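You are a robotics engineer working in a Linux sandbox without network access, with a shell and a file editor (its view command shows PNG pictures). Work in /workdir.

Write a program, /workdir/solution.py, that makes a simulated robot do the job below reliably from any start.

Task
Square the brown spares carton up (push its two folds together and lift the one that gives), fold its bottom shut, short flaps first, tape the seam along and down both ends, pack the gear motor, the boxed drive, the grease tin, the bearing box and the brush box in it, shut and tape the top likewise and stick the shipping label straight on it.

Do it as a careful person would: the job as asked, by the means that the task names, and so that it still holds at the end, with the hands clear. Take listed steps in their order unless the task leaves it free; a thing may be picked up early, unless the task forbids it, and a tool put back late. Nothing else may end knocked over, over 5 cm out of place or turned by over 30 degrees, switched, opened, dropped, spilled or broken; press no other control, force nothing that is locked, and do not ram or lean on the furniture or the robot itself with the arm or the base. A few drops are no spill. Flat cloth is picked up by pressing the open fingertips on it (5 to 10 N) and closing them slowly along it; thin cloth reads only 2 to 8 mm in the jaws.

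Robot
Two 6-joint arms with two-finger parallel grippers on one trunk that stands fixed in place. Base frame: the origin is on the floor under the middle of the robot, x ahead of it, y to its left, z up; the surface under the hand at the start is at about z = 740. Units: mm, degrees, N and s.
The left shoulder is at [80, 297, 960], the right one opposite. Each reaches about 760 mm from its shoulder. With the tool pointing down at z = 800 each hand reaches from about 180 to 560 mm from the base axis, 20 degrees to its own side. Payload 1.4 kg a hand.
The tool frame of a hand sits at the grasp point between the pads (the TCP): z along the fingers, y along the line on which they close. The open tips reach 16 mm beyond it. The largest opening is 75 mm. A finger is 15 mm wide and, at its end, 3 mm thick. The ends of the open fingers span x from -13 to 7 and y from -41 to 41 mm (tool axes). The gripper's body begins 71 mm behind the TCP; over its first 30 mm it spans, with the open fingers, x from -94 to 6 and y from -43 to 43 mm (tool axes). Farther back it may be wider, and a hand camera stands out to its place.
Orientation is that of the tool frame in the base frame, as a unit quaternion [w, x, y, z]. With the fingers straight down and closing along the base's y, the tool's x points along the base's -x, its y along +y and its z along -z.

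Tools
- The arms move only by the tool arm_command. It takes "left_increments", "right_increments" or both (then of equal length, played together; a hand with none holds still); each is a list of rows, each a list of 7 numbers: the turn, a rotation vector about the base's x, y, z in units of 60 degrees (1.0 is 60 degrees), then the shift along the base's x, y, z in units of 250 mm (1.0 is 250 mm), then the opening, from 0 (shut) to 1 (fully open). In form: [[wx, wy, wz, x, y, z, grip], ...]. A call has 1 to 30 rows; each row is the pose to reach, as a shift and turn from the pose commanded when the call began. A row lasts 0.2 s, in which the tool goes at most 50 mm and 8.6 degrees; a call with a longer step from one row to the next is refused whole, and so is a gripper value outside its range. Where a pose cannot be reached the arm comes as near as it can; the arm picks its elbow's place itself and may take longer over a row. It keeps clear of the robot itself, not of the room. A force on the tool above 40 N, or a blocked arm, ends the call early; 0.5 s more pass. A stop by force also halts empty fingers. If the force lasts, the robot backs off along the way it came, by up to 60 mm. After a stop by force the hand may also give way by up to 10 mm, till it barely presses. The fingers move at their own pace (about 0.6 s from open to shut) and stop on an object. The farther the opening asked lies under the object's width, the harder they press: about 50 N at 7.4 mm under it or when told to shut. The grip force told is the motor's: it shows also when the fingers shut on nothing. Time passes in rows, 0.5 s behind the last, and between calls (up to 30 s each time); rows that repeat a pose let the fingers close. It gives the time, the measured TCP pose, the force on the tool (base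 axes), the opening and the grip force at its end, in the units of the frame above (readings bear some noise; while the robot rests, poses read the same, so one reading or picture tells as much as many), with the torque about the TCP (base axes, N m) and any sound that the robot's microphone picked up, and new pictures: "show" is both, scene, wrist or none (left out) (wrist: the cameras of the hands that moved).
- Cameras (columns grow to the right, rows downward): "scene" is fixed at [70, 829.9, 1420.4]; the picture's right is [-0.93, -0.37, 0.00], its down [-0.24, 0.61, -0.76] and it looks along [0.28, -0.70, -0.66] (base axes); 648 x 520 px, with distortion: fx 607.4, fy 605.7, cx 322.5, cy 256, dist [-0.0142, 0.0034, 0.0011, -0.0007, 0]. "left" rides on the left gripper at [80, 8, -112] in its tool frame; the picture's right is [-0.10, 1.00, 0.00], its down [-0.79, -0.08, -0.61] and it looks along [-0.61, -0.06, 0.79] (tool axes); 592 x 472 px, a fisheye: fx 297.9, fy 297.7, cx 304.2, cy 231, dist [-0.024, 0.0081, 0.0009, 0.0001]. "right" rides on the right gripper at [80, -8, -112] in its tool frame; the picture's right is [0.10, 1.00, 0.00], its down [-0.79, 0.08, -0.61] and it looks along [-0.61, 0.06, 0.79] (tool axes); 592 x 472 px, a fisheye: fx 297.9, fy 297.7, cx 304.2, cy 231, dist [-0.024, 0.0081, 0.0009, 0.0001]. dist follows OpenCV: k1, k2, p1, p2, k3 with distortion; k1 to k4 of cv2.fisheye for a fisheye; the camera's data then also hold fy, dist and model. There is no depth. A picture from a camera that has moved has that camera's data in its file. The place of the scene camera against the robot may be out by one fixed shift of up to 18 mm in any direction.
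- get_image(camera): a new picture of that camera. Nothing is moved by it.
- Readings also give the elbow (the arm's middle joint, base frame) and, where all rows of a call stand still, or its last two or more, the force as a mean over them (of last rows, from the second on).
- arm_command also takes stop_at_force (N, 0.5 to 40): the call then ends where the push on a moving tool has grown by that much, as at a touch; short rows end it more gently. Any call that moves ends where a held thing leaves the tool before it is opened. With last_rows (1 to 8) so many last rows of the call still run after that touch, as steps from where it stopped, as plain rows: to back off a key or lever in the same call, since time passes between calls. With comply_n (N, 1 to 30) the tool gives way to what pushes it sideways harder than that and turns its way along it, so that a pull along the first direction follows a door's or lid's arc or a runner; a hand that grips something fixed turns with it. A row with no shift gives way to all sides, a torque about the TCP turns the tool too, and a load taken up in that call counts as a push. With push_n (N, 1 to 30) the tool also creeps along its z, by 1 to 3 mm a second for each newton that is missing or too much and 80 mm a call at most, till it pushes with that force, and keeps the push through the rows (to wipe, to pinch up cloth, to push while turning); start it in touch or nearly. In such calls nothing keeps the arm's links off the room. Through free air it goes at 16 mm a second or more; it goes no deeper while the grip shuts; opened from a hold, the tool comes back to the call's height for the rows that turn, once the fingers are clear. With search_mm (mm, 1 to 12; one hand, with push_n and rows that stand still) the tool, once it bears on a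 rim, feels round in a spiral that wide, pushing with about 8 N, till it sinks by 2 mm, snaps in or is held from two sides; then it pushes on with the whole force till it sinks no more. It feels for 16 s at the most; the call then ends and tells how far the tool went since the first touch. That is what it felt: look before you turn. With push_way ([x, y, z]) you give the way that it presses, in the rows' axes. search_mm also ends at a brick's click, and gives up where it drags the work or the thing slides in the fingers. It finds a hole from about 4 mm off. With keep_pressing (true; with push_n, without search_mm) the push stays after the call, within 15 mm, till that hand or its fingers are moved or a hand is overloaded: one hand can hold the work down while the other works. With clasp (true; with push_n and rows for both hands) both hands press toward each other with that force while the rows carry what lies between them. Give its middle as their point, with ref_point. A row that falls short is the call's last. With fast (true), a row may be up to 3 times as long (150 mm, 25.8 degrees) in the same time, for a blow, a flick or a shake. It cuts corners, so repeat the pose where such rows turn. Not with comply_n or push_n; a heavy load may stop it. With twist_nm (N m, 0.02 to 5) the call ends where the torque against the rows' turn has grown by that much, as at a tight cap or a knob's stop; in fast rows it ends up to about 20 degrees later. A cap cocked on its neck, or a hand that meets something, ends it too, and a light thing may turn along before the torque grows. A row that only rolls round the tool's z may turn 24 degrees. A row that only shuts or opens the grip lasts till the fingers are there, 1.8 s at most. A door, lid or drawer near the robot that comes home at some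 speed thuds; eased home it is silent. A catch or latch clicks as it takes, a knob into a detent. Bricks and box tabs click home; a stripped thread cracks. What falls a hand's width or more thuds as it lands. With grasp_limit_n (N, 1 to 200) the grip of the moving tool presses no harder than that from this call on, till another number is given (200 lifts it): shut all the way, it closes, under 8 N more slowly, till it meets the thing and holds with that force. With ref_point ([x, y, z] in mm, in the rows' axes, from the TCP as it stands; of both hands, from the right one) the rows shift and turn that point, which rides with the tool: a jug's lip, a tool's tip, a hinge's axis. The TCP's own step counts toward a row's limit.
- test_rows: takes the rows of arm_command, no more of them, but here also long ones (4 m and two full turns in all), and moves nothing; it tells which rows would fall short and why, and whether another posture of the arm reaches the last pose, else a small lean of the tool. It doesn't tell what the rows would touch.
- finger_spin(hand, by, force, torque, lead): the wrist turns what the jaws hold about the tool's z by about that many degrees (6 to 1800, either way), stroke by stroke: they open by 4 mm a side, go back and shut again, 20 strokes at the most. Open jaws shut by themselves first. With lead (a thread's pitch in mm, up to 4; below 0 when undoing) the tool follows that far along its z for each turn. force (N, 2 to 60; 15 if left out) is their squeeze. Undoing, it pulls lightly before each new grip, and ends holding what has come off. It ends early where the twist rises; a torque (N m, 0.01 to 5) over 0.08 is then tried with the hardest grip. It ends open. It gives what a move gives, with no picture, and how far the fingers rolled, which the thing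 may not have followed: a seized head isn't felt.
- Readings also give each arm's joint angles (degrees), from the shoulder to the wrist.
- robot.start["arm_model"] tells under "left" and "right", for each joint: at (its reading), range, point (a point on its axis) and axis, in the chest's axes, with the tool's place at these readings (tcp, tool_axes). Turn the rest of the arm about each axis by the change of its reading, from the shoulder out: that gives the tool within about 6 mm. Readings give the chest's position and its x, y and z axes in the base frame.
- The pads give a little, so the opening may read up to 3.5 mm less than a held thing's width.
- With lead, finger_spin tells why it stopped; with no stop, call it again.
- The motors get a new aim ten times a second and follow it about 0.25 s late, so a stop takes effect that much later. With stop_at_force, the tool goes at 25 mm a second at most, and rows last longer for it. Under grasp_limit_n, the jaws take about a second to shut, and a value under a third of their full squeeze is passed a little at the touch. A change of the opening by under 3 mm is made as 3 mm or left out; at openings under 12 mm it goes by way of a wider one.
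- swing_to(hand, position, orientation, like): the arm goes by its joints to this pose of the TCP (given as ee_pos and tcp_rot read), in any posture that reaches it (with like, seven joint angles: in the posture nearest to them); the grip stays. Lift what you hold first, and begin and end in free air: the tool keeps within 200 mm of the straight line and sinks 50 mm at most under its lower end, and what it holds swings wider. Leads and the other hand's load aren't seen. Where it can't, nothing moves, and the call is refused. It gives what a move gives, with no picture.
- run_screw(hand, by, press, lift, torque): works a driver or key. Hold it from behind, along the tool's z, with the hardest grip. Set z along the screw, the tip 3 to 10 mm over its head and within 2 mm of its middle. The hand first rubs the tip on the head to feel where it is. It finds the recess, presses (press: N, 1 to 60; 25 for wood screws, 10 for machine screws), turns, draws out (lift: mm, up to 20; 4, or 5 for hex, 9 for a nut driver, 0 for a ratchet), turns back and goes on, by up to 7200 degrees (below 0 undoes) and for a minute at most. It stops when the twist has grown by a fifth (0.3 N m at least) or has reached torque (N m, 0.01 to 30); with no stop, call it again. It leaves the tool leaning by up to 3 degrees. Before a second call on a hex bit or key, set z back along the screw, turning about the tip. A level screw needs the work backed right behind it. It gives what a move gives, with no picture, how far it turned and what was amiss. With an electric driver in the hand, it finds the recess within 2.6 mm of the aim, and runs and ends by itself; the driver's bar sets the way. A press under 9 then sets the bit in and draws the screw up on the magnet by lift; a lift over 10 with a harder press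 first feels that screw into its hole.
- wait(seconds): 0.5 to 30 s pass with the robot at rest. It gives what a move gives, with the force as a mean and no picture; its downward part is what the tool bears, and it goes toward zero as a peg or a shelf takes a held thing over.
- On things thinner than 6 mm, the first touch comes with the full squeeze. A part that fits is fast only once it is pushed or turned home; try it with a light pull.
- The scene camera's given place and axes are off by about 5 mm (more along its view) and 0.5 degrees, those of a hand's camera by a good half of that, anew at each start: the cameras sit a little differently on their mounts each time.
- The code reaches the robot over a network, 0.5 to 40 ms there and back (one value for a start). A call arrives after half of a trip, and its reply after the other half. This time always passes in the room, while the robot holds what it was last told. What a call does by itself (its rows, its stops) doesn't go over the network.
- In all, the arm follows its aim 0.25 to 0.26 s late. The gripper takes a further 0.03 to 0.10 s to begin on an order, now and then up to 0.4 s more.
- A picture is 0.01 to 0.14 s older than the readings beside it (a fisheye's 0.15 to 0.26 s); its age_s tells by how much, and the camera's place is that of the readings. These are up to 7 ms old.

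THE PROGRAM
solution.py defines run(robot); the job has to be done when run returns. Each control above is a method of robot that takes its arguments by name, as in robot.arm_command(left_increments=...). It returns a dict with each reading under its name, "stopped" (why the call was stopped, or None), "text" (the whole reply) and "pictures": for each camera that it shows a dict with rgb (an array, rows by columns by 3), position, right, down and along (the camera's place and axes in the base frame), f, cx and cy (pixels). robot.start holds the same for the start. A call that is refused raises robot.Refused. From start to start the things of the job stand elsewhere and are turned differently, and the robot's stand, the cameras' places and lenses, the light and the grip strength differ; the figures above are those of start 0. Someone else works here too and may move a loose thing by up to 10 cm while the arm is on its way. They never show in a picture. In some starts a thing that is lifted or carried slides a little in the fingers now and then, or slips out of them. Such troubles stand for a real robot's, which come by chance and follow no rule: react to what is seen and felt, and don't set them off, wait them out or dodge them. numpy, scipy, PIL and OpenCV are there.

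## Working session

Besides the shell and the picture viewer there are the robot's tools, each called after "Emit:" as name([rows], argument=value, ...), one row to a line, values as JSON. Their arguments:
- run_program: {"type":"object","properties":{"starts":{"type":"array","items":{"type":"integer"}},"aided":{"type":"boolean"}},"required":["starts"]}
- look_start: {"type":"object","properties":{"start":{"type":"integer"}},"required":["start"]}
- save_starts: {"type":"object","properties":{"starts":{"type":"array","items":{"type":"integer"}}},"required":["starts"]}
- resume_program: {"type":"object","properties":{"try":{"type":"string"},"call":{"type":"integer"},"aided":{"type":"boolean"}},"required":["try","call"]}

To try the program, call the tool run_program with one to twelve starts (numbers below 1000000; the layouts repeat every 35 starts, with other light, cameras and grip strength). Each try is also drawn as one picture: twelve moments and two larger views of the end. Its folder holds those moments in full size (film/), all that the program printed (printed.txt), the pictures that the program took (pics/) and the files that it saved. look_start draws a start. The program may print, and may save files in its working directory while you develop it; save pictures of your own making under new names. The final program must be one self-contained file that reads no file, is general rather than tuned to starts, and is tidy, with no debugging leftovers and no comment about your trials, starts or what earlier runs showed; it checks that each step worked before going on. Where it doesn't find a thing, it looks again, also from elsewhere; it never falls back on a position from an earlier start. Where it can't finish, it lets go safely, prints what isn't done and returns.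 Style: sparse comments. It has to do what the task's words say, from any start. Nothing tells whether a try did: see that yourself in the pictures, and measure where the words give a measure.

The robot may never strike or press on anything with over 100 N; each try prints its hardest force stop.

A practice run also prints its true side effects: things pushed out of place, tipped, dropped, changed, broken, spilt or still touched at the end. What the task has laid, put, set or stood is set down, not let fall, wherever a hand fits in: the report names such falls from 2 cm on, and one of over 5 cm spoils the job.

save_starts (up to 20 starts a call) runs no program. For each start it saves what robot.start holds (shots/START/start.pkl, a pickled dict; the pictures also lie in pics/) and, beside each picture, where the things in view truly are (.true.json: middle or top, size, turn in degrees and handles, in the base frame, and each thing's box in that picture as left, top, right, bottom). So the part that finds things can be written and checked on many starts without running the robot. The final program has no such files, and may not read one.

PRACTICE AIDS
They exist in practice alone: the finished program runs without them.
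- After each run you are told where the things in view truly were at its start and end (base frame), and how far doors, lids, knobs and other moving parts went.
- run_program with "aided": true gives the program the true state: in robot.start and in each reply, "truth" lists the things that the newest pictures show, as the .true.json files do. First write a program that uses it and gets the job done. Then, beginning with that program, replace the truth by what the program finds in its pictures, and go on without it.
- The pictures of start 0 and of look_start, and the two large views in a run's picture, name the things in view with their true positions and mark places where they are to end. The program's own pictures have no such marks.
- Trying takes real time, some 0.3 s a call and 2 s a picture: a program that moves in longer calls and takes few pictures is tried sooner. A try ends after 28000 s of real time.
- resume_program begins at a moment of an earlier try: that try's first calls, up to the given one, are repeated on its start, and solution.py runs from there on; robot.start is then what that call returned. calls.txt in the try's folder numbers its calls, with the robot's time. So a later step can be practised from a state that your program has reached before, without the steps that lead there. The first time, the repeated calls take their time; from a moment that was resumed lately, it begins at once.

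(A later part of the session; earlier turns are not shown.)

```bash
cd /workdir/src; sed -n 1,330p job.py
```

```text
class Job:
    def __init__(self, robot):
        self.arms = Arms(robot)
        self.things, self.corner = {}, None
        self.gun_home = self.gun_grip = None
        self.guesses = []  # how else the carton may lie, should the move that is under way fail
        self.load = None  # the hand that holds a loose thing, the thing as it lay, and a way to put it back

    @property
    def carton(self):
        return self.things['carton']

    def upright(self):
        return self.carton.name == 'carton' and self.carton.hinge == UPRIGHT

    def boxes(self, *skip):
        rear = block(self.corner + vec(720, 700, 0), 0, (400, 2000, 240))
        return [rear] + [box for name, thing in self.things.items() if name not in skip for box in thing.boxes()]

    def travel(self, loads=None, **goals):
        self.arms.travel(goals, self.boxes(), loads)

    def best(self, hand, poses, lo, hi, opening=0, skip=(), cost=None, enough=15, extra=()):
        """The choice within bounds for which a run of poses is easiest to take."""
        boxes, balls = TRUNK + self.boxes(*skip) + list(extra), hand_balls(opening)

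        def score(x):
            return np.minimum(ease(hand, *poses(x), balls, boxes).min(-1), enough) - (cost(x) if cost else 0)

        x = search(score, lo, hi, size=120)[0]
        return x, ease(hand, *poses(x[None]), balls, boxes).min()

    # Looking

    def views(self, *hands):
        return [View(self.arms.picture(h)) for h in hands]

    def survey(self):
        views = []
        for az, r, z, tilt in ((0, 110, 1135, 10), (20, 170, 1150, 18), (-14, 200, 1155, 20),
                               (5, 270, 1130, 28), (-30, 150, 1140, 15)):
            goals = {}
            for h in HANDS:
                R = aimed(az * SIDE[h], tilt)
                goals[h] = vec(60, 300 * SIDE[h], z) + r * heading(az * SIDE[h]) - R @ CAMERA[h], R, 0
            self.arms.travel(goals, [])
            views += self.views(*HANDS)
            flat = len(views) > 4 and find(views, Thing('flat carton', X, 0), [], 1)
            if flat:
                self.corner, self.things = find_all(flat)
                if len(self.things) == len(LOOKS):
                    return self.arms.calibration.learn(flat)
        found, self.things = [thing.name for thing in self.things.values()], {}
        raise Failed('not found: ' + ', '.join(name for name in LOOKS if name not in found))

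    def look(self, target, far, tilt, swing, hands=HANDS):
        """Views of a point, each hand's from its own side."""
        goals = {}
        for h in hands:
            az = azimuth(target - vec(100, 400 * SIDE[h], 0)) + swing * SIDE[h]
            goals[h] = self.arms.viewpoint(h, target, self.boxes(), az, tilt, far, goals.get(OTHER[h]))
        self.travel(**goals)
        return self.views(*hands)

    def others(self, name):
        return [box for other, thing in self.things.items() if other != name for box in thing.boxes()]

    def update_carton(self, views, least=.6):
        """Brings the carton's place and flaps up to date, if at least that share of its outline is seen."""
        fits = []
        for guess in [self.carton] + self.guesses[::-1]:
            fits.append(fit_carton(views, guess, self.others('carton')))
            if fits[-1].support()[1] > .8:
                break
        fit = max((fit for fit in fits if fit.support()[1] > least), key=lambda fit: fit.support()[0], default=None)
        if not fit:
            return False
        self.things['carton'], self.guesses = fit.thing, []
        if fit.support()[1] > .75:
            self.arms.calibration.learn(fit)
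        fit.settled()
        return True

    def confirm_carton(self):
        """A last look from where the hands are."""
        before = self.carton
        self.update_carton(self.views(*HANDS))
        if norm(self.carton.centre - before.centre) > 25:
            raise Moved('the carton has moved')
        return self.carton

    def see_carton(self):
        c = self.carton
        target = c.lid() if c.name == 'carton' else c.at(-35, 0, .7 * c.size[2])
        for far, tilt, swing, least in ((400 if c.name == 'lying carton' else 340, 38, 0, .73),
                                        (430, 28, 25, .67), (400, 45, -20, .6)):
            views = self.look(target, far, tilt, swing)
            if self.update_carton(views, least):
                c = self.carton
                if c.name == 'carton' and (c.taped or is_taped(views, c)):
                    c.taped, c.labelled, c.flaps[:] = True, is_labelled(views, c), 90
                return
        raise Failed('the carton is not as it should be')

    def spot(self, name, views, within=130, fallen=False):
        """Updates the place of a loose thing, as the hand that looks at it has to go by it. Tells whether it was seen."""
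        old = self.things[name]
        shapes = [old, old.rolled()] if fallen and 'box' in name else [old]
        fits = [find(views, shape.put(old.centre, old.az), self.others(name), norm(GRID - old.centre) < within, True)
                for shape in shapes]
        fit = max(filter(None, fits), key=lambda fit: fit.value + .05 * (fit is fits[0]), default=None)
        if fit:
            new, centre = fit.thing, fit.thing.centre - fit.errors[:, 3:].mean(0)
            self.things[name] = new.put(centre, old.az + wrap(new.az - old.az, new.period), centre[2])
        return bool(fit)

    def confirm(self, name, hand, within, needed=True):
        """A last look at a loose thing from where the hand is."""
        before = self.things[name]
        if not self.spot(name, self.views(hand)) and needed:
            raise Failed('the %s is not where it was' % name)
        now = self.things[name]
        if norm(now.centre - before.centre) > within or abs(wrap(now.az - before.az, 180)) > 18:
            raise Moved('the %s has moved' % name)

    def find_again(self, name):
        place = self.things[name].centre
        hands = [h for h in HANDS if SIDE[h] * place[1] > -100]
        return any(self.spot(name, self.look(place, *view, hands), within, True)
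                   for within, *view in ((150, 300, 20, 0), (350, 380, 30, 35), (550, 380, 25, -35)))

    def work_place(self, ahead=385):
        """The spot nearest the middle of both arms' reach where the carton can be turned."""
        boxes = self.boxes('carton') + (self.gun_home.boxes() if self.gun_home else [])

        def score(x):
            p = vec(x[:, 0], x[:, 1], TABLE + 10)
            room = np.minimum(gaps(p, 165, boxes), 0) + 3 * np.minimum(on_table(p, self.corner) - 105, 0)
            return room - .3 * norm(x - (ahead, 0))

        return vec(*search(score, (300, -150), (600, 200))[0], TABLE)

    # Squaring

    def slide_flat(self):
        """Drags the flat carton under two fingertips to where both hands have room at its folds."""
        arms, boxes = self.arms, TRUNK + self.boxes('carton')
        around, share = self.others('carton'), np.linspace(0, 1, 5)[:, None]
        around = marked(around, edge_marks(around, 25))

        def score(x):
            flat = self.carton
            centre, A = vec(x[:, :1], x[:, 1:2], TABLE), rot(Z, x[:, 2:3])
            rooms = [ease(h, centre + apply(A, p), A @ R, hand_balls(70 * k), boxes).min(-1)
                     for k, h in enumerate(HANDS) for p, R in [fold_poses(h, x[:, 3 + 2 * k:5 + 2 * k])]]
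            underway = flat.centre + share * (centre - flat.centre)
            passing = (around - underway[:, :, None]) @ rot(Z, flat.az + share.T * (x[:, 2:3] - flat.az))
            clear = (np.abs(passing) - vec(*flat.size) / 2)[..., :2].max(-1).min(-1)
            rooms += [clear[:, -1], 3 * (clear.min(1) - np.minimum(clear[:, 0], 5)) + 20,
                      on_table(centre[:, 0], self.corner) - 85]
            cost = np.abs(x - (385, 0, 0, *FOLD_CHOICE[2] * 2)) @ (.05, .02, .15, .2, .1, .2, .1)
            return -np.maximum(20 - np.array(rooms), 0).sum(0) - cost

        x = search(score, (300, -200, -30, *FOLD_CHOICE[0] * 2), (600, 200, 30, *FOLD_CHOICE[1] * 2), size=180, rounds=12)[0]
        goal = Thing('flat carton', x, x[2])
        along = np.clip(400 - (x[0] + self.carton.centre[0]) / 2, -40, 45)
        self.note('slide', x, 'from', self.carton.centre[:2], self.carton.az)

        def at(place, up=0, press=0, drag=0):
            points = [[flat.at(along, 135 * SIDE[h], 10 + up) for flat in (place, self.carton, goal)] for h in HANDS]
            pulls = [drag * unit(end - start) * ramp(norm(end - start), 0, 30) for _, start, end in points]
            return [pushing(h, p[0], aimed(place.az - 15 * SIDE[h], 6), pull - press * Z)
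                    for h, p, pull in zip(HANDS, points, pulls)]

        for _ in range(3):
            flat = self.carton
            if norm(flat.centre - goal.centre) < 16 and abs(flat.az - goal.az) < 5:
                return
            self.travel(**dict(zip(HANDS, at(flat, 45))))
            self.confirm_carton()
            arms.both([at(flat, 10), at(flat, 0, 8)], speed=50)
            arms.both([at(flat, 0, 8, 3), at(goal, 0, 8, 3)], speed=50)
            self.note('dragged', [(arms.tip(h) - goal.centre) @ rot(Z, goal.az) for h in HANDS])
            arms.both([at(goal), at(goal, 45)], speed=60)
            self.things['carton'] = goal
            self.see_carton()

    def square(self):
        """The left fingertips stop one fold. A right pad pushes and lifts the other, and bends the tube well past square."""
        self.slide_flat()
        arms, flat = self.arms, self.carton

        def choose(hand, opening):
            def poses(x):
                p, R = fold_poses(hand, x)
                return flat.centre + p @ rot(Z, flat.az).T, rot(Z, flat.az) @ R

            return self.best(hand, poses, *FOLD_CHOICE[:2], opening, ['carton'],
                             lambda x: np.abs(x - FOLD_CHOICE[2]) @ (.2, .15))[0]

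        x, y = choose('left', 0), choose('right', 70)
        A, C = vec(x[1], 206, 0), vec(y[1], -208, 0)

        def waypoint(hand, point, R, force):
            turn = rot(Z, flat.az)
            return pushing(hand, flat.at(*point), turn @ R, turn @ force, 70 / 75 * (hand == 'right'))

        def at(angle, push, press=0, stand=10, by=0 * Z):
            way = vec(0, cos(.41 * angle), -sin(.41 * angle))
            return (waypoint('left', *stopping(angle, x[0], A + by), -push * way * Y - stand * Z),
                    waypoint('right', *lifting(angle, y[0], C + by), push * way - press * Z))

        def tips():
            points = np.stack([arms.tip('left'), arms.tip('right') - 35 * arms.pose('right')[1][:, 1]])
            return (points - flat.centre) @ rot(Z, flat.az)

        self.travel(**dict(zip(HANDS, at(2, 0, 0, 0, 70 * Z))))
        flat = self.confirm_carton()
        arms.both([at(2, 0, 0, 0, 20 * Z)], speed=80)
        arms.both([at(2, 0, 4, 8)], speed=30)
        A, floor = tips()
        for height in (8, 6, 10, 4):  # the pad's edge has to meet the fold between its two layers, or the carton stays flat
            C = floor + height * Z
            arms.track({'right': at(2, 0)[1]}, within=1, tries=2, most=3)
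            arms.shift('right', 42 * heading(flat.az + 90), speed=35)
            A, C = tips()
            arms.both([at(2, 7)], speed=50)
            span = norm(np.subtract(*tips()))
            stages = (3, 12), (4.5, 17), (4.5, 22), (7, 22), (11, 22), (18, 17), (30, 10), (45, 7)
            arms.both([at(*stage) for stage in stages], speed=40)
            self.note('opened', height, span, span - norm(np.subtract(*tips())))
            if norm(np.subtract(*tips())) < 335:
                raise Failed('the fingers have slipped over a fold')
            if span - norm(np.subtract(*tips())) > 14:
                break
            arms.both([at(14, 7), at(2, 4), at(2, 0)], speed=60)
        else:
            raise Failed('the carton does not open')
        self.guesses = [flat, Lying('tube', flat.at(0, 77), flat.az)]
        arms.both([at(65, 5), at(88, 3.5)], speed=60)
        shift = float(np.clip((self.work_place() - flat.at(0, 77)) @ heading(flat.az + 90), -170, -50)) * Y
        arms.both([at(88, 3.5, 0, 0, 10 * Z), at(88, 3.5, 0, 0, 10 * Z + shift), at(90, 3, 9, 0, shift)], speed=70)
        self.things['carton'] = Lying('tube', flat.at(*(77 * Y + shift)), flat.az)
        self.watch('shifted')
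        arms.move({'left': [at(90, 0, 0, 0, shift + by)[0] for by in ((0, 30, 25), (-40, 60, 200), (-60, 150, 220))]}, speed=180)
        stages = (100, 2.5, 8), (112, 1.5, 7), (124, 1, 7), (136, 1, 8)
        arms.move({'right': [at(*stage, by=shift)[1] for stage in stages]}, speed=60)
        self.watch('over')
        arms.ask('wait', seconds=8)
        arms.move({'right': [at(angle, 0, press, by=shift)[1] for angle, press in ((124, 3), (112, 2), (100, 1), (88, 0))]
                   + [at(88, 0, by=shift + vec(0, -25, 60))[1]]}, speed=80)
        self.guesses = [flat]
        self.see_carton()

    def stand_up(self):
        """Tips the lying tube over its far end by its upper long flap, so that its bottom comes up."""
        arms, tube, place = self.arms, self.carton, self.work_place()
        # Each stage: the tube's tilt, the share of the way, the lift, the flap's bend, and how far the fingers are over its edge.
        tilt, share, lift, bend, depth = np.array([
            (0, 0, 0, 32, -32), (0, 0, 0, 32, 18), (15, 0, 0, 17, 18), (31, 0, 0, 0, 18), (31, 0, 25, 0, 18), (50, .5, 25, 0, 18),
            (70, 1, 25, 0, 18), (70, 1, 0, 0, 18), (80, 1, 0, 0, 18), (90, 1, 0, 0, 18), (90, 1, 0, 0, -42)], float).T[..., None]

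        def poses(x, s):
            A = rot(Z, tube.az + (s * x[:, 2:] - tube.az) * share.T) @ rot(Y, tilt[:, 0])
            F = A @ rot(Y, bend[:, 0])
            aside = s * (x[:, 1:2] + (18 - depth.T) * sin(x[:, :1]))
            pivot = tube.at(131) + share * (place - HALF[1] * heading(s * x[:, 2:]) - tube.at(131))
            p = pivot + lift * Z + apply(A, vec(-262, aside, 165))
            return p + depth * F[..., 0], F @ rot(Z, -s * x[:, :1]) @ frame(X, s * Y)

        options = {h: self.best(h, partial(poses, s=SIDE[h]), (0, -25, 0), (60, 60, 30), 60, ['carton'],
                                lambda x: np.abs(x - (30, 0, 0)) @ (.1, .15, .25), enough=10) for h in HANDS}
        hand = max(HANDS, key=lambda h: min(options[h][1], 10) - options[h][0] @ (0, .1, .1))
        way = list(zip(*(a[0] for a in poses(options[hand][0][None], SIDE[hand]))))
        self.rest(OTHER[hand])
        self.travel(**{hand: (*way[0], .8)})
        arms.move({hand: [(*way[1], .8), (*way[1], .5), (*way[2], .35), (*way[3], .2)]}, speed=70)
        self.pinch(hand)
        self.guesses = [Carton(place, 90 + SIDE[hand] * options[hand][0][2], STANDING)]
        arms.move({hand: [(*pose, 0) for pose in way[4:7]]}, speed=80)
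        arms.move({hand: [(*pose, 0) for pose in way[7:10]]}, speed=50)
        self.release(hand, way[10], self.guesses[0])

    def pinch(self, *hands):
        self.arms.move({h: [(*self.arms.aim(h)[:2], 0)] for h in hands}, hold=3, grasp_limit_n=200)
        if not all(1.2 < self.arms.opening(h) < 6 for h in hands):
            raise Failed('no flap between the fingers at %.1f mm' % self.arms.opening(hands[0]))

    def release(self, hand, away, carton):
        """Lets go of the carton where it has been set down, and looks at it."""
        self.things['carton'], self.guesses = carton, []
        self.arms.grip(hand, .5)
        self.arms.move({hand: [(*away, .5)]})
        self.see_carton()

    def rest(self, *hands):
        goals = {}
        for h in hands:
            goals[h] = vec(290, 290 * SIDE[h], 1040), aimed(-15 * SIDE[h], 25), 0
        self.travel(**goals)

    def turn_carton(self, place, az):
        """Carries the carton by an upright long flap to a place, with its seam toward az."""
        arms, c = self.arms, self.carton
        share = np.linspace(0, 1, 7)
        skew, along = (g.reshape(-1, 1) for g in np.meshgrid(np.arange(-10, 56, 5.0), np.arange(-45, 46, 15.0)))
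        boxes, options = TRUNK + self.boxes('carton'), []
        for hand, k, back, by in product(HANDS, (1, 3), (0, 180), wrap(az - c.az, 180) + vec(-180, 0, 180)):
            if abs(by) < 125 and abs(c.flaps[k]) < 15:
                hold = c.crease(k) - c.centre + 60 * Z + along[..., None] * c.out(0)
                p = c.centre + share[:, None] * (place - c.centre) + apply(rot(Z, by * share), hold)
                R = aimed(c.az + back + by * share, skew)
                room = np.minimum(ease(hand, p + 12 * Z, R, hand_balls(50), boxes).min(-1),
                                  ease(hand, p[:, 0], R[:, 0], PALM, c.boxes()))
                room = np.minimum(room, joints_for(hand, p[:, ::6] + 60 * Z, R[:, ::6])[1].min(-1) + 5)
                score = np.minimum(room, 15) - .08 * np.abs(along[:, 0]) - .02 * abs(by) - .03 * np.abs(skew[:, 0])
                i = score.argmax()
                options.append((score[i], hand, p[i], R[i], by))
        _, hand, p, R, by = max(options, key=lambda option: option[0])
        self.note('turn', _, hand, by)
        self.rest(OTHER[hand])
        self.travel(**{hand: (p[0] + 60 * Z, R[0], .65)})
        arms.move({hand: [(p[0], R[0], .65)]}, speed=70)
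        self.pinch(hand)
        self.guesses = [Carton(c.centre + f * (place - c.centre), wrap(c.az + f * by - 30, 180) + 30, c.hinge, c.flaps)
                        for f in (.33, .67, 1)]
        arms.move({hand: [(a + 14 * Z, b, 0) for a, b in zip(p, R)]}, speed=80, turn=30)
        arms.move({hand: [(p[-1], R[-1], 0)]}, speed=30)
```

```bash
cd /workdir/src; cat arms.py; sed -n 940,1073p job.py
```

```text
CAMERA = {h: vec(80, 8 * SIDE[h], -112) for h in HANDS}


def tipped(point, R, grip=0):
    """The waypoint that puts the fingertips at a point."""
    return point - TIP * R[..., 2], R, grip


def pushing(hand, point, R, force, grip=0):
    return (*pressing(hand, *tipped(point, R)[:2], (force, point)), grip)


def between(A, B, f):
    w = turn_between(A, B)
    return rot(w, f * norm(w)) @ A


class Calibration:
    """By how much each arm's six joints and its camera's place are off their readings, as learnt from views of the carton."""
    WOBBLE = vec(.8, .8, .8, 3.5, 3.5, 3.5)  # what is left over in a single posture: turn and shift

    def __init__(self):
        self.offsets = np.zeros((2, 9))
        self.doubt = np.diag(np.tile((1.5, 1.2, 1.2, 2, 2, 2.2, 2, 2, 2), 2) ** 2)

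    def true(self, hand, p, R):
        return chain(hand, joints_for(hand, p, R)[0] + self.offsets[HANDS.index(hand), :6])[:2]

    def command(self, hand, p, R, grip):
        q = joints_for(hand, p, R)[0] - self.offsets[HANDS.index(hand), :6]
        q += max(LIMITS[2, 0] - q[2], 0) * vec(0, -.49, 1, -.51, 0, 0)  # an overstretched arm falls short without sinking
        return *chain(hand, np.clip(q, *LIMITS.T))[:2], grip

    def placed(self, shot, hand, read):
        """A picture with its camera's true place, and how an error in the offsets would turn and shift the hand."""
        i = HANDS.index(hand)
        p, R, points, axes = chain(hand, joints_for(hand, *read)[0] + self.offsets[i, :6])
        slopes, turn = np.zeros((6, 2, 9)), R @ read[1].T
        slopes[:, i] = np.block([[axes.T, 0 * R], [np.radians(np.cross(axes, p - points).T), R]])
        return dict(shot, position=p + turn @ (shot['position'] - read[0]) + R @ self.offsets[i, 6:],
                    axes=turn @ np.column_stack([shot['right'], shot['down'], shot['along']]),
                    pivot=p, slopes=slopes.reshape(6, -1), calibration=self)

    def expected(self, views):
        """The covariance of the views' errors."""
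        slopes = np.vstack([view.shot['slopes'] for view in views])
        return slopes @ self.doubt @ slopes.T + np.diag(np.tile(self.WOBBLE, len(views)) ** 2)

    def learn(self, fit):
        before, after = self.expected(fit.views), np.linalg.inv(fit.certainty)[fit.count:, fit.count:]
        gain = self.doubt @ np.vstack([view.shot['slopes'] for view in fit.views]).T @ np.linalg.inv(before)
        self.offsets = self.offsets + (gain @ fit.errors.ravel()).reshape(2, 9)
        self.doubt = self.doubt - gain @ (before - after) @ gain.T + .01 * np.eye(18)


class Arms:
    """Moves the arms through waypoints (place, axes, grip) and keeps their readings."""

    def __init__(self, robot):
        self.robot, self.read, self.calibration = robot, dict(robot.start), Calibration()
        self.sent = {h: (*self.reading(h), min(1, self.opening(h) / 75)) for h in HANDS}
        self.adrift = False  # whether the robot may hold another pose than the one that was sent

    def reading(self, hand):
        R = Rotation.from_quat(np.roll(self.read[hand + '_tcp_rot'], -1)).as_matrix()
        return np.array(self.read[hand + '_ee_pos'], float), R

    def pose(self, hand):
        return self.calibration.true(hand, *self.reading(hand))

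    def aim(self, hand):
        p, R, grip = self.sent[hand]
        return *self.calibration.true(hand, p, R), grip

    def tip(self, hand):
        p, R = self.pose(hand)
        return p + TIP * R[:, 2]

    def trail(self, hand):
        return self.aim(hand)[0] - self.pose(hand)[0]

    def opening(self, hand):
        return self.read[hand + '_opening']

    def ask(self, control, **args):
        try:
            reply = getattr(self.robot, control)(**args)
        except self.robot.Refused as refusal:
            raise Failed(str(refusal)) from refusal
        self.read.update(reply)
        return reply

    def picture(self, hand):
        shot = self.ask('get_image', camera=hand)['pictures'][hand]
        return dict(self.calibration.placed(shot, hand, self.reading(hand)), hand=hand,
                    poses={h: (*self.pose(h), self.opening(h)) for h in HANDS})

    def rows(self, ways, speed, turn):
        rows = {h: [self.sent[h]] for h in ways}
        for i in range(max(map(len, ways.values()))):
            legs = {h: (rows[h][-1], self.calibration.command(h, *way[min(i, len(way) - 1)])) for h, way in ways.items()}
            need = max(max(norm(b[0] - a[0]) / speed, norm(turn_between(a[1], b[1])) / turn) for a, b in legs.values())
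            n = max(1, int(np.ceil(need * 5 - 1e-6)))
            for h, (a, b) in legs.items():
                rows[h] += [(a[0] + (b[0] - a[0]) * k / n, between(a[1], b[1], k / n), b[2]) for k in range(1, n + 1)]
        return {h: r[1:] for h, r in rows.items()}

    def move(self, ways, speed=120, turn=35, hold=0, **options):
        """Plays a list of waypoints for each named hand."""
        rows = {h: r + r[-1:] * hold for h, r in self.rows(ways, speed, turn).items()}
        for i in range(0, len(next(iter(rows.values()))), 30):
            args = {h + '_increments': [[*map(float, turn_between(self.sent[h][1], R) / 60),
                                         *map(float, (p - self.sent[h][0]) / 250), float(grip)]
                                        for p, R, grip in r[i:i + 30]] for h, r in rows.items()}
            reply = self.ask('arm_command', **args, **options)
            stop = reply['stopped']
            short = np.array(re.findall(r'short by ([\d.]+) mm and ([\d.]+) degrees', reply['text']), float)
            for h, r in rows.items():
                self.sent[h] = (*self.reading(h), r[i:i + 30][-1][2]) if stop else r[i:i + 30][-1]
            lost = re.search(r'row (\d+) \((\w+) hand\): the held thing left', stop or '')
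            if lost and self.sent[lost[2]][2] > 0:  # open jaws hold nothing that could be lost
                rest = {h: [(*self.calibration.true(h, p, R), grip) for p, R, grip in r[i + int(lost[1]) - 1:]]
                        for h, r in rows.items()}
                return self.move(rest, speed, turn, **options)
            self.adrift |= bool(stop or short.size)
            if stop or (short.reshape(-1, 2) > (8, 4)).any():
                self.settle()
                raise Failed(stop or 'a pose is out of reach')

    def settle(self):
        """Makes the poses that the robot holds known ones again."""
        for h in HANDS if self.adrift else ():
            self.sent[h] = (*self.reading(h), self.sent[h][2])
            with suppress(Failed):
                self.ask('swing_to', hand=h, position=self.read[h + '_ee_pos'],
                         orientation=self.read[h + '_tcp_rot'], like=self.read[h + '_joint angles'])
        self.adrift = False

    def both(self, pairs, **how):
        return self.move(dict(zip(HANDS, zip(*pairs))), **how)

    def lag(self, hand, most):
        """By how much the joints trail their command, as far as a force of `most` explains it."""
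        q = joints_for(hand, *self.pose(hand))[0]
        lag = joints_for(hand, *self.aim(hand)[:2])[0] - q
        points, axes = chain(hand, q)[2:]
        give = np.cross(axes, self.tip(hand) - points) / 1000 / STIFFNESS[:, None]
        force = np.linalg.lstsq(give, np.radians(lag), rcond=None)[0]
        return lag * min(1, most / max(norm(force), 1e-6))

    def track(self, goals, within=4, tries=3, most=16, speed=60):
        """Takes hands to waypoints against a load, leading each by what it lags. Tells how far off they stay."""
        for _ in range(tries):
            self.move({h: [(*chain(h, joints_for(h, p, R)[0] + self.lag(h, most))[:2], grip)]
                       for h, (p, R, grip) in goals.items()}, speed=speed)
            off = max(norm(self.tip(h) - p - TIP * R[:, 2]) for h, (p, R, _) in goals.items())
            if off < within:
                break
        return off

    def grip(self, hand, grip, hold=2, **options):
        self.move({hand: [(*self.aim(hand)[:2], grip)]}, hold=hold, **options)
        return self.opening(hand)

    def shift(self, hand, by, **how):
        p, R, grip = self.aim(hand)
        self.move({hand: [(p + by, R, grip)]}, **how)

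    def route(self, hand, goal, balls, boxes):
        """Joint angles along a clear way to the goal."""
        a, b = joints_for(hand, *self.aim(hand)[:2])[0], joints_for(hand, *goal[:2])[0]
        t = np.linspace(0, 1, 25)
        bumps = np.stack([np.interp(t, (0, .2, .8, 1), y) for y in ((0, 1, 0, 0), (0, 0, 1, 0))], 1)

        def joints(x):
            return a + t[:, None] * (b - a) + bumps @ x.reshape(-1, 2, 6)

        ends = gaps(*arm_balls(hand, np.stack([a, b]), balls), boxes).min(-1) - 2
        wanted = np.minimum(35, np.minimum(ends[0] + 120 * t, ends[1] + 120 * (1 - t)))

        def lack(q):
            room, clear = joint_room(q), gaps(*arm_balls(hand, q, balls), boxes).min(-1)
            return np.maximum(np.maximum(wanted - clear, 4 * (min(3, room[0, 0], room[0, -1]) - room)), 0).max(-1)

        def score(x):
            q = joints(x)
            return -lack(q) - .03 * norm(np.diff(q, axis=1) * (3, 3, 3, 1.5, 1.5, .7)).sum(-1)

        x = np.zeros(12)
        if lack(joints(x))[0] > 3:
            span = np.tile((25, 45, 45, 40, 30, 40), 2)
            x = search(score, -span, span, size=96, rounds=8, first=x)[0]
            if lack(joints(x))[0] > 25:
                raise Failed('no clear way for the %s hand' % hand)
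        return joints(x)[0]

    def travel(self, goals, boxes, loads=None, speed=220):
        """Takes hands through free air to their waypoints, together where they stay well apart."""
        self.settle()
        ways = {}
        for hand, goal in goals.items():
            other = OTHER[hand]
            p, R, grip = goals[other] if other in ways else self.aim(other)
            balls = hand_balls(75 * max(goal[2], self.aim(hand)[2]))
            balls = np.vstack([balls, loads[hand]]) if loads and hand in loads else balls
            q = self.route(hand, goal, balls, [TOP] + TRUNK + boxes + arm_boxes(other, p, R, 75 * grip))
            ways[hand] = q, balls
        if len(ways) == 2:
            (a, ra), (b, rb) = (arm_balls(h, *ways[h]) for h in HANDS)
            if (norm(a[:, :, None] - b[:, None]) - ra[:, None] - rb).min() > 40:
                return self.follow({h: w[0] for h, w in ways.items()}, goals, speed)
        for hand, (q, _) in ways.items():
            self.follow({hand: q}, goals, speed)

    def follow(self, joints, goals, speed):
        t = np.linspace(0, 24, 241)
        joints = {h: np.stack([np.interp(t, range(25), j) for j in q.T], 1) for h, q in joints.items()}
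        poses = {h: chain(h, q)[:2] for h, q in joints.items()}
        time = np.max([(norm(np.diff(p, axis=0)) / speed, norm(turn_between(R[:-1], R[1:])) / 39,
                        np.abs(np.diff(joints[h], axis=0)).max(1) / 58)
                       for h, (p, R) in poses.items()], (0, 1))
        time = np.concatenate([[0], np.cumsum(time)])
        at = np.searchsorted(time, np.linspace(0, time[-1], int(time[-1] * 5) + 2)[1:-1])
        self.move({h: [(p[i], R[i], goals[h][2]) for i in at] + [goals[h]] for h, (p, R) in poses.items()}, speed=245, turn=42)

    def viewpoint(self, hand, target, boxes, az, tilt, far, other=None, grip=0):
        """A waypoint whose camera sees the target from about that direction and distance."""
        p, R, g = other or self.aim(OTHER[hand])
        boxes = [TOP] + TRUNK + boxes + arm_boxes(OTHER[hand], p, R, 75 * g)
        now = joints_for(hand, *self.aim(hand)[:2])[0]

        def poses(x):
            V = aimed(az + x[:, 0], tilt + x[:, 1], x[:, 2])
            R = V @ rot(Y, 19)
            return target - (far + x[:, 3:]) * V[..., 2] - apply(R, CAMERA[hand]), R

        def score(x):
            q, room = joints_for(hand, *poses(x))
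            clear = gaps(*arm_balls(hand, q, hand_balls(75 * grip)), boxes).min(-1)
            cost = .1 * np.abs(x[:, 0]) + .3 * np.abs(x[:, 1]) + .05 * np.abs(x[:, 3]) + .05 * np.abs(q - now).max(-1)
            return 3 * np.minimum(np.minimum(room - 5, clear - 35), 0) - cost

        p, R = poses(search(score, (-60, -20, -180, -100), (60, 20, 180, 100), size=120)[0][None])
        return p[0], R[0], grip
        self.rest(OTHER[hand])
        self.travel(**{hand: (*at(75), wide)})
        free = arms.trail(hand)
        for back, within in ((32, 32), (0, 20)):
            self.confirm(name, hand, within, back > 0)
            arms.move({hand: [(*at(back), wide)]}, speed=45)
            self.note('trail', free, arms.trail(hand))
            if (arms.trail(hand) - free) @ at(0)[1][:, 2] > 11 or norm(arms.trail(hand) - free) > 25:
                raise Failed('the fingers have met something')
        arms.track({hand: (*at(0), wide)}, within=2, tries=1, most=3)
        if not 15 < arms.grip(hand, 0, hold=2, grasp_limit_n=SQUEEZE[name]) < plan['span'] + 6:
            raise Failed('the %s is not between the fingers' % name)
        lift = [(at(0)[0] + up * Z, at(0)[1]) for up in (0, 30, 95)]
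        thing = self.things.pop(name)
        self.load = hand, thing, partial(put, lift, thing)
        arms.move({hand: [(*lift[-1], 0)]}, speed=90)
        self.note('lifted', arms.opening(hand), arms.pose(hand)[0] - arms.aim(hand)[0])
        put(plan['way'], plan['place'], plan.get('snug', 0 * Z))

    def make_room(self, thing):
        """Sets the carton aside if it is in the way of taking a thing."""
        c, boxes = self.carton, self.others('carton')
        rim = c.at(np.linspace(-1, 1, 7)[:, None] * HALF[0], vec(-1, 0, 1) * HALF[1], 20)

        def value(shift):
            aside = c.put(c.centre + shift, c.az)
            room = min(gaps(rim + shift, 0, boxes).min() - 15, on_table(aside.centre, self.corner) - 85, 470 - aside.centre[0], 0)
            return min(self.easiest_grasp(thing, aside)['value'], 5) + shift.any() * (room - 1.5 - .01 * norm(shift))

        shift = max((vec(x, y, 0) for x in (0, -50, 50) for y in (0, -65, 65, -130, 130)), key=value)
        self.note('room', shift, value(shift), value(0 * shift))
        if shift.any():
            self.turn_carton(c.centre + shift, c.az)

    def pack(self, name):
        self.place_carton()
        plan = self.plan_packing(self.things[name])
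        self.note('plan', plan['hand'], plan['value'], plan['rooms'])
        outside, inside = plan['rooms'][0], plan['rooms'][1:].min()
        easier = outside < 7.5 and self.easiest_grasp(self.things[name], self.carton)['value'] > outside
        if outside < 3 or outside < 12 and inside < 3 or easier:
            self.make_room(self.things[name])
            self.carry(name, self.plan_relay(self.things[name]))
            self.place_carton()
            plan = self.plan_packing(self.things[name])
            self.note('plan', plan['hand'], plan['value'], plan['rooms'])
        self.carry(name, plan)
        del self.things[name]
        self.see_carton()

    # The course of the job

    def let_go(self):
        """Draws the hands back from whatever they are at, and puts back what one of them still holds."""
        arms, (holder, thing, put_back) = self.arms, self.load or (None, None, None)
        if holder and arms.grip(holder, 0) < 12:
            self.things[thing.name], self.load, holder = thing.put(arms.tip(holder), thing.az), None, None
        for hand in HANDS:
            (p, R), grip = arms.pose(hand), 0 if hand == holder else min(1, (arms.opening(hand) + 20) / 75)
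            up = max(50, self.carton.lid(up=110)[2] - p[2]) if hand == holder and self.carton.name == 'carton' else 50
            with suppress(Failed):
                arms.move({hand: [(p, R, grip)]}, hold=2)
                arms.move({hand: [(p - 50 * R[:, 2], R, grip), (p - 50 * R[:, 2] + up * Z, R, grip)]}, speed=60)
        if holder:
            put_back()

    def look_again(self, name):
        """Looks how things stand after a mishap. Tells whether the named thing is accounted for."""
        if self.things:
            self.see_carton()
        if name not in self.things:
            return True
        c, found = self.carton, self.find_again(name)
        beside = gaps(self.things[name].at(0, 0, 100), 0, [block(c.centre, c.az, 2 * HALF + 400 * Z)])
        if name in GOODS and beside < (0 if found else 40):
            del self.things[name]  # it has left the fingers over the carton
        return found

    def attempt(self, action, done=None, name=None):
        """Does a step until it is seen to be done. `name` is the loose thing that it needs."""
        trouble = None
        for _ in range(8):
            try:
                if trouble and not isinstance(trouble, Moved):
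                    self.let_go()
                    if not self.look_again(name) and not done():
                        raise Failed('the %s is not to be found' % name)
                trouble = None
                if not (done and done()):
                    action()
                if not done or done():
                    return
            except Failed as failure:
                trouble = failure
                self.note('AGAIN', failure)
        raise Failed(trouble or 'it does not take effect')

    def closing(self, end):
        def flaps(k):
            return self.carton.flaps[k::2]

        return [('fold the short %s flaps' % end, self.fold_short, lambda: flaps(0).min() > 60),
                ('start a long %s flap' % end, self.start_long_flap, lambda: flaps(1).max() > 15),
                ('fold the long %s flaps' % end, self.fold_long, lambda: flaps(1).min() > 33),
                ('tape the ' + end, self.tape, lambda: self.carton.taped, 'tape gun')]

    def steps(self):
        return [('look round', self.survey),
                ('lay the gun ready', self.turn_gun, self.gun_ready, 'tape gun'),
                ('square the carton', self.square, lambda: self.carton.name == 'tube'),
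                ('stand the carton up', self.stand_up, lambda: self.carton.name == 'carton'),
                *self.closing('bottom'),
                ('lay the carton down', self.lay_down, lambda: self.carton.name == 'lying carton'),
                ('set the carton upright', self.set_upright, self.upright),
                ('spread the short flaps', self.splay, lambda: self.carton.flaps[::2].max() < -22),
                *[('pack the ' + name, partial(self.pack, name), lambda name=name: name not in self.things, name)
                  for name in GOODS],
                *self.closing('top'),
                ('stick the label on', self.stick_label, lambda: self.carton.labelled, 'label feeder'),
                ('rub the label down', self.rub_label)]

    def tidying(self):
        return [('put the gun back', self.return_gun, self.gun_is_home, 'tape gun'),
                ('clear the hands', partial(self.rest, *HANDS))]

    def go_through(self, steps):
        for k, (_, *step) in enumerate(steps):
            try:
                self.attempt(*step)
            except Failed as failure:
                print('Stopped, since %s. Not done: %s.' % (failure, '; '.join(name for name, *_ in steps[k:])))
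                with suppress(Failed):
                    self.let_go()
                return
```

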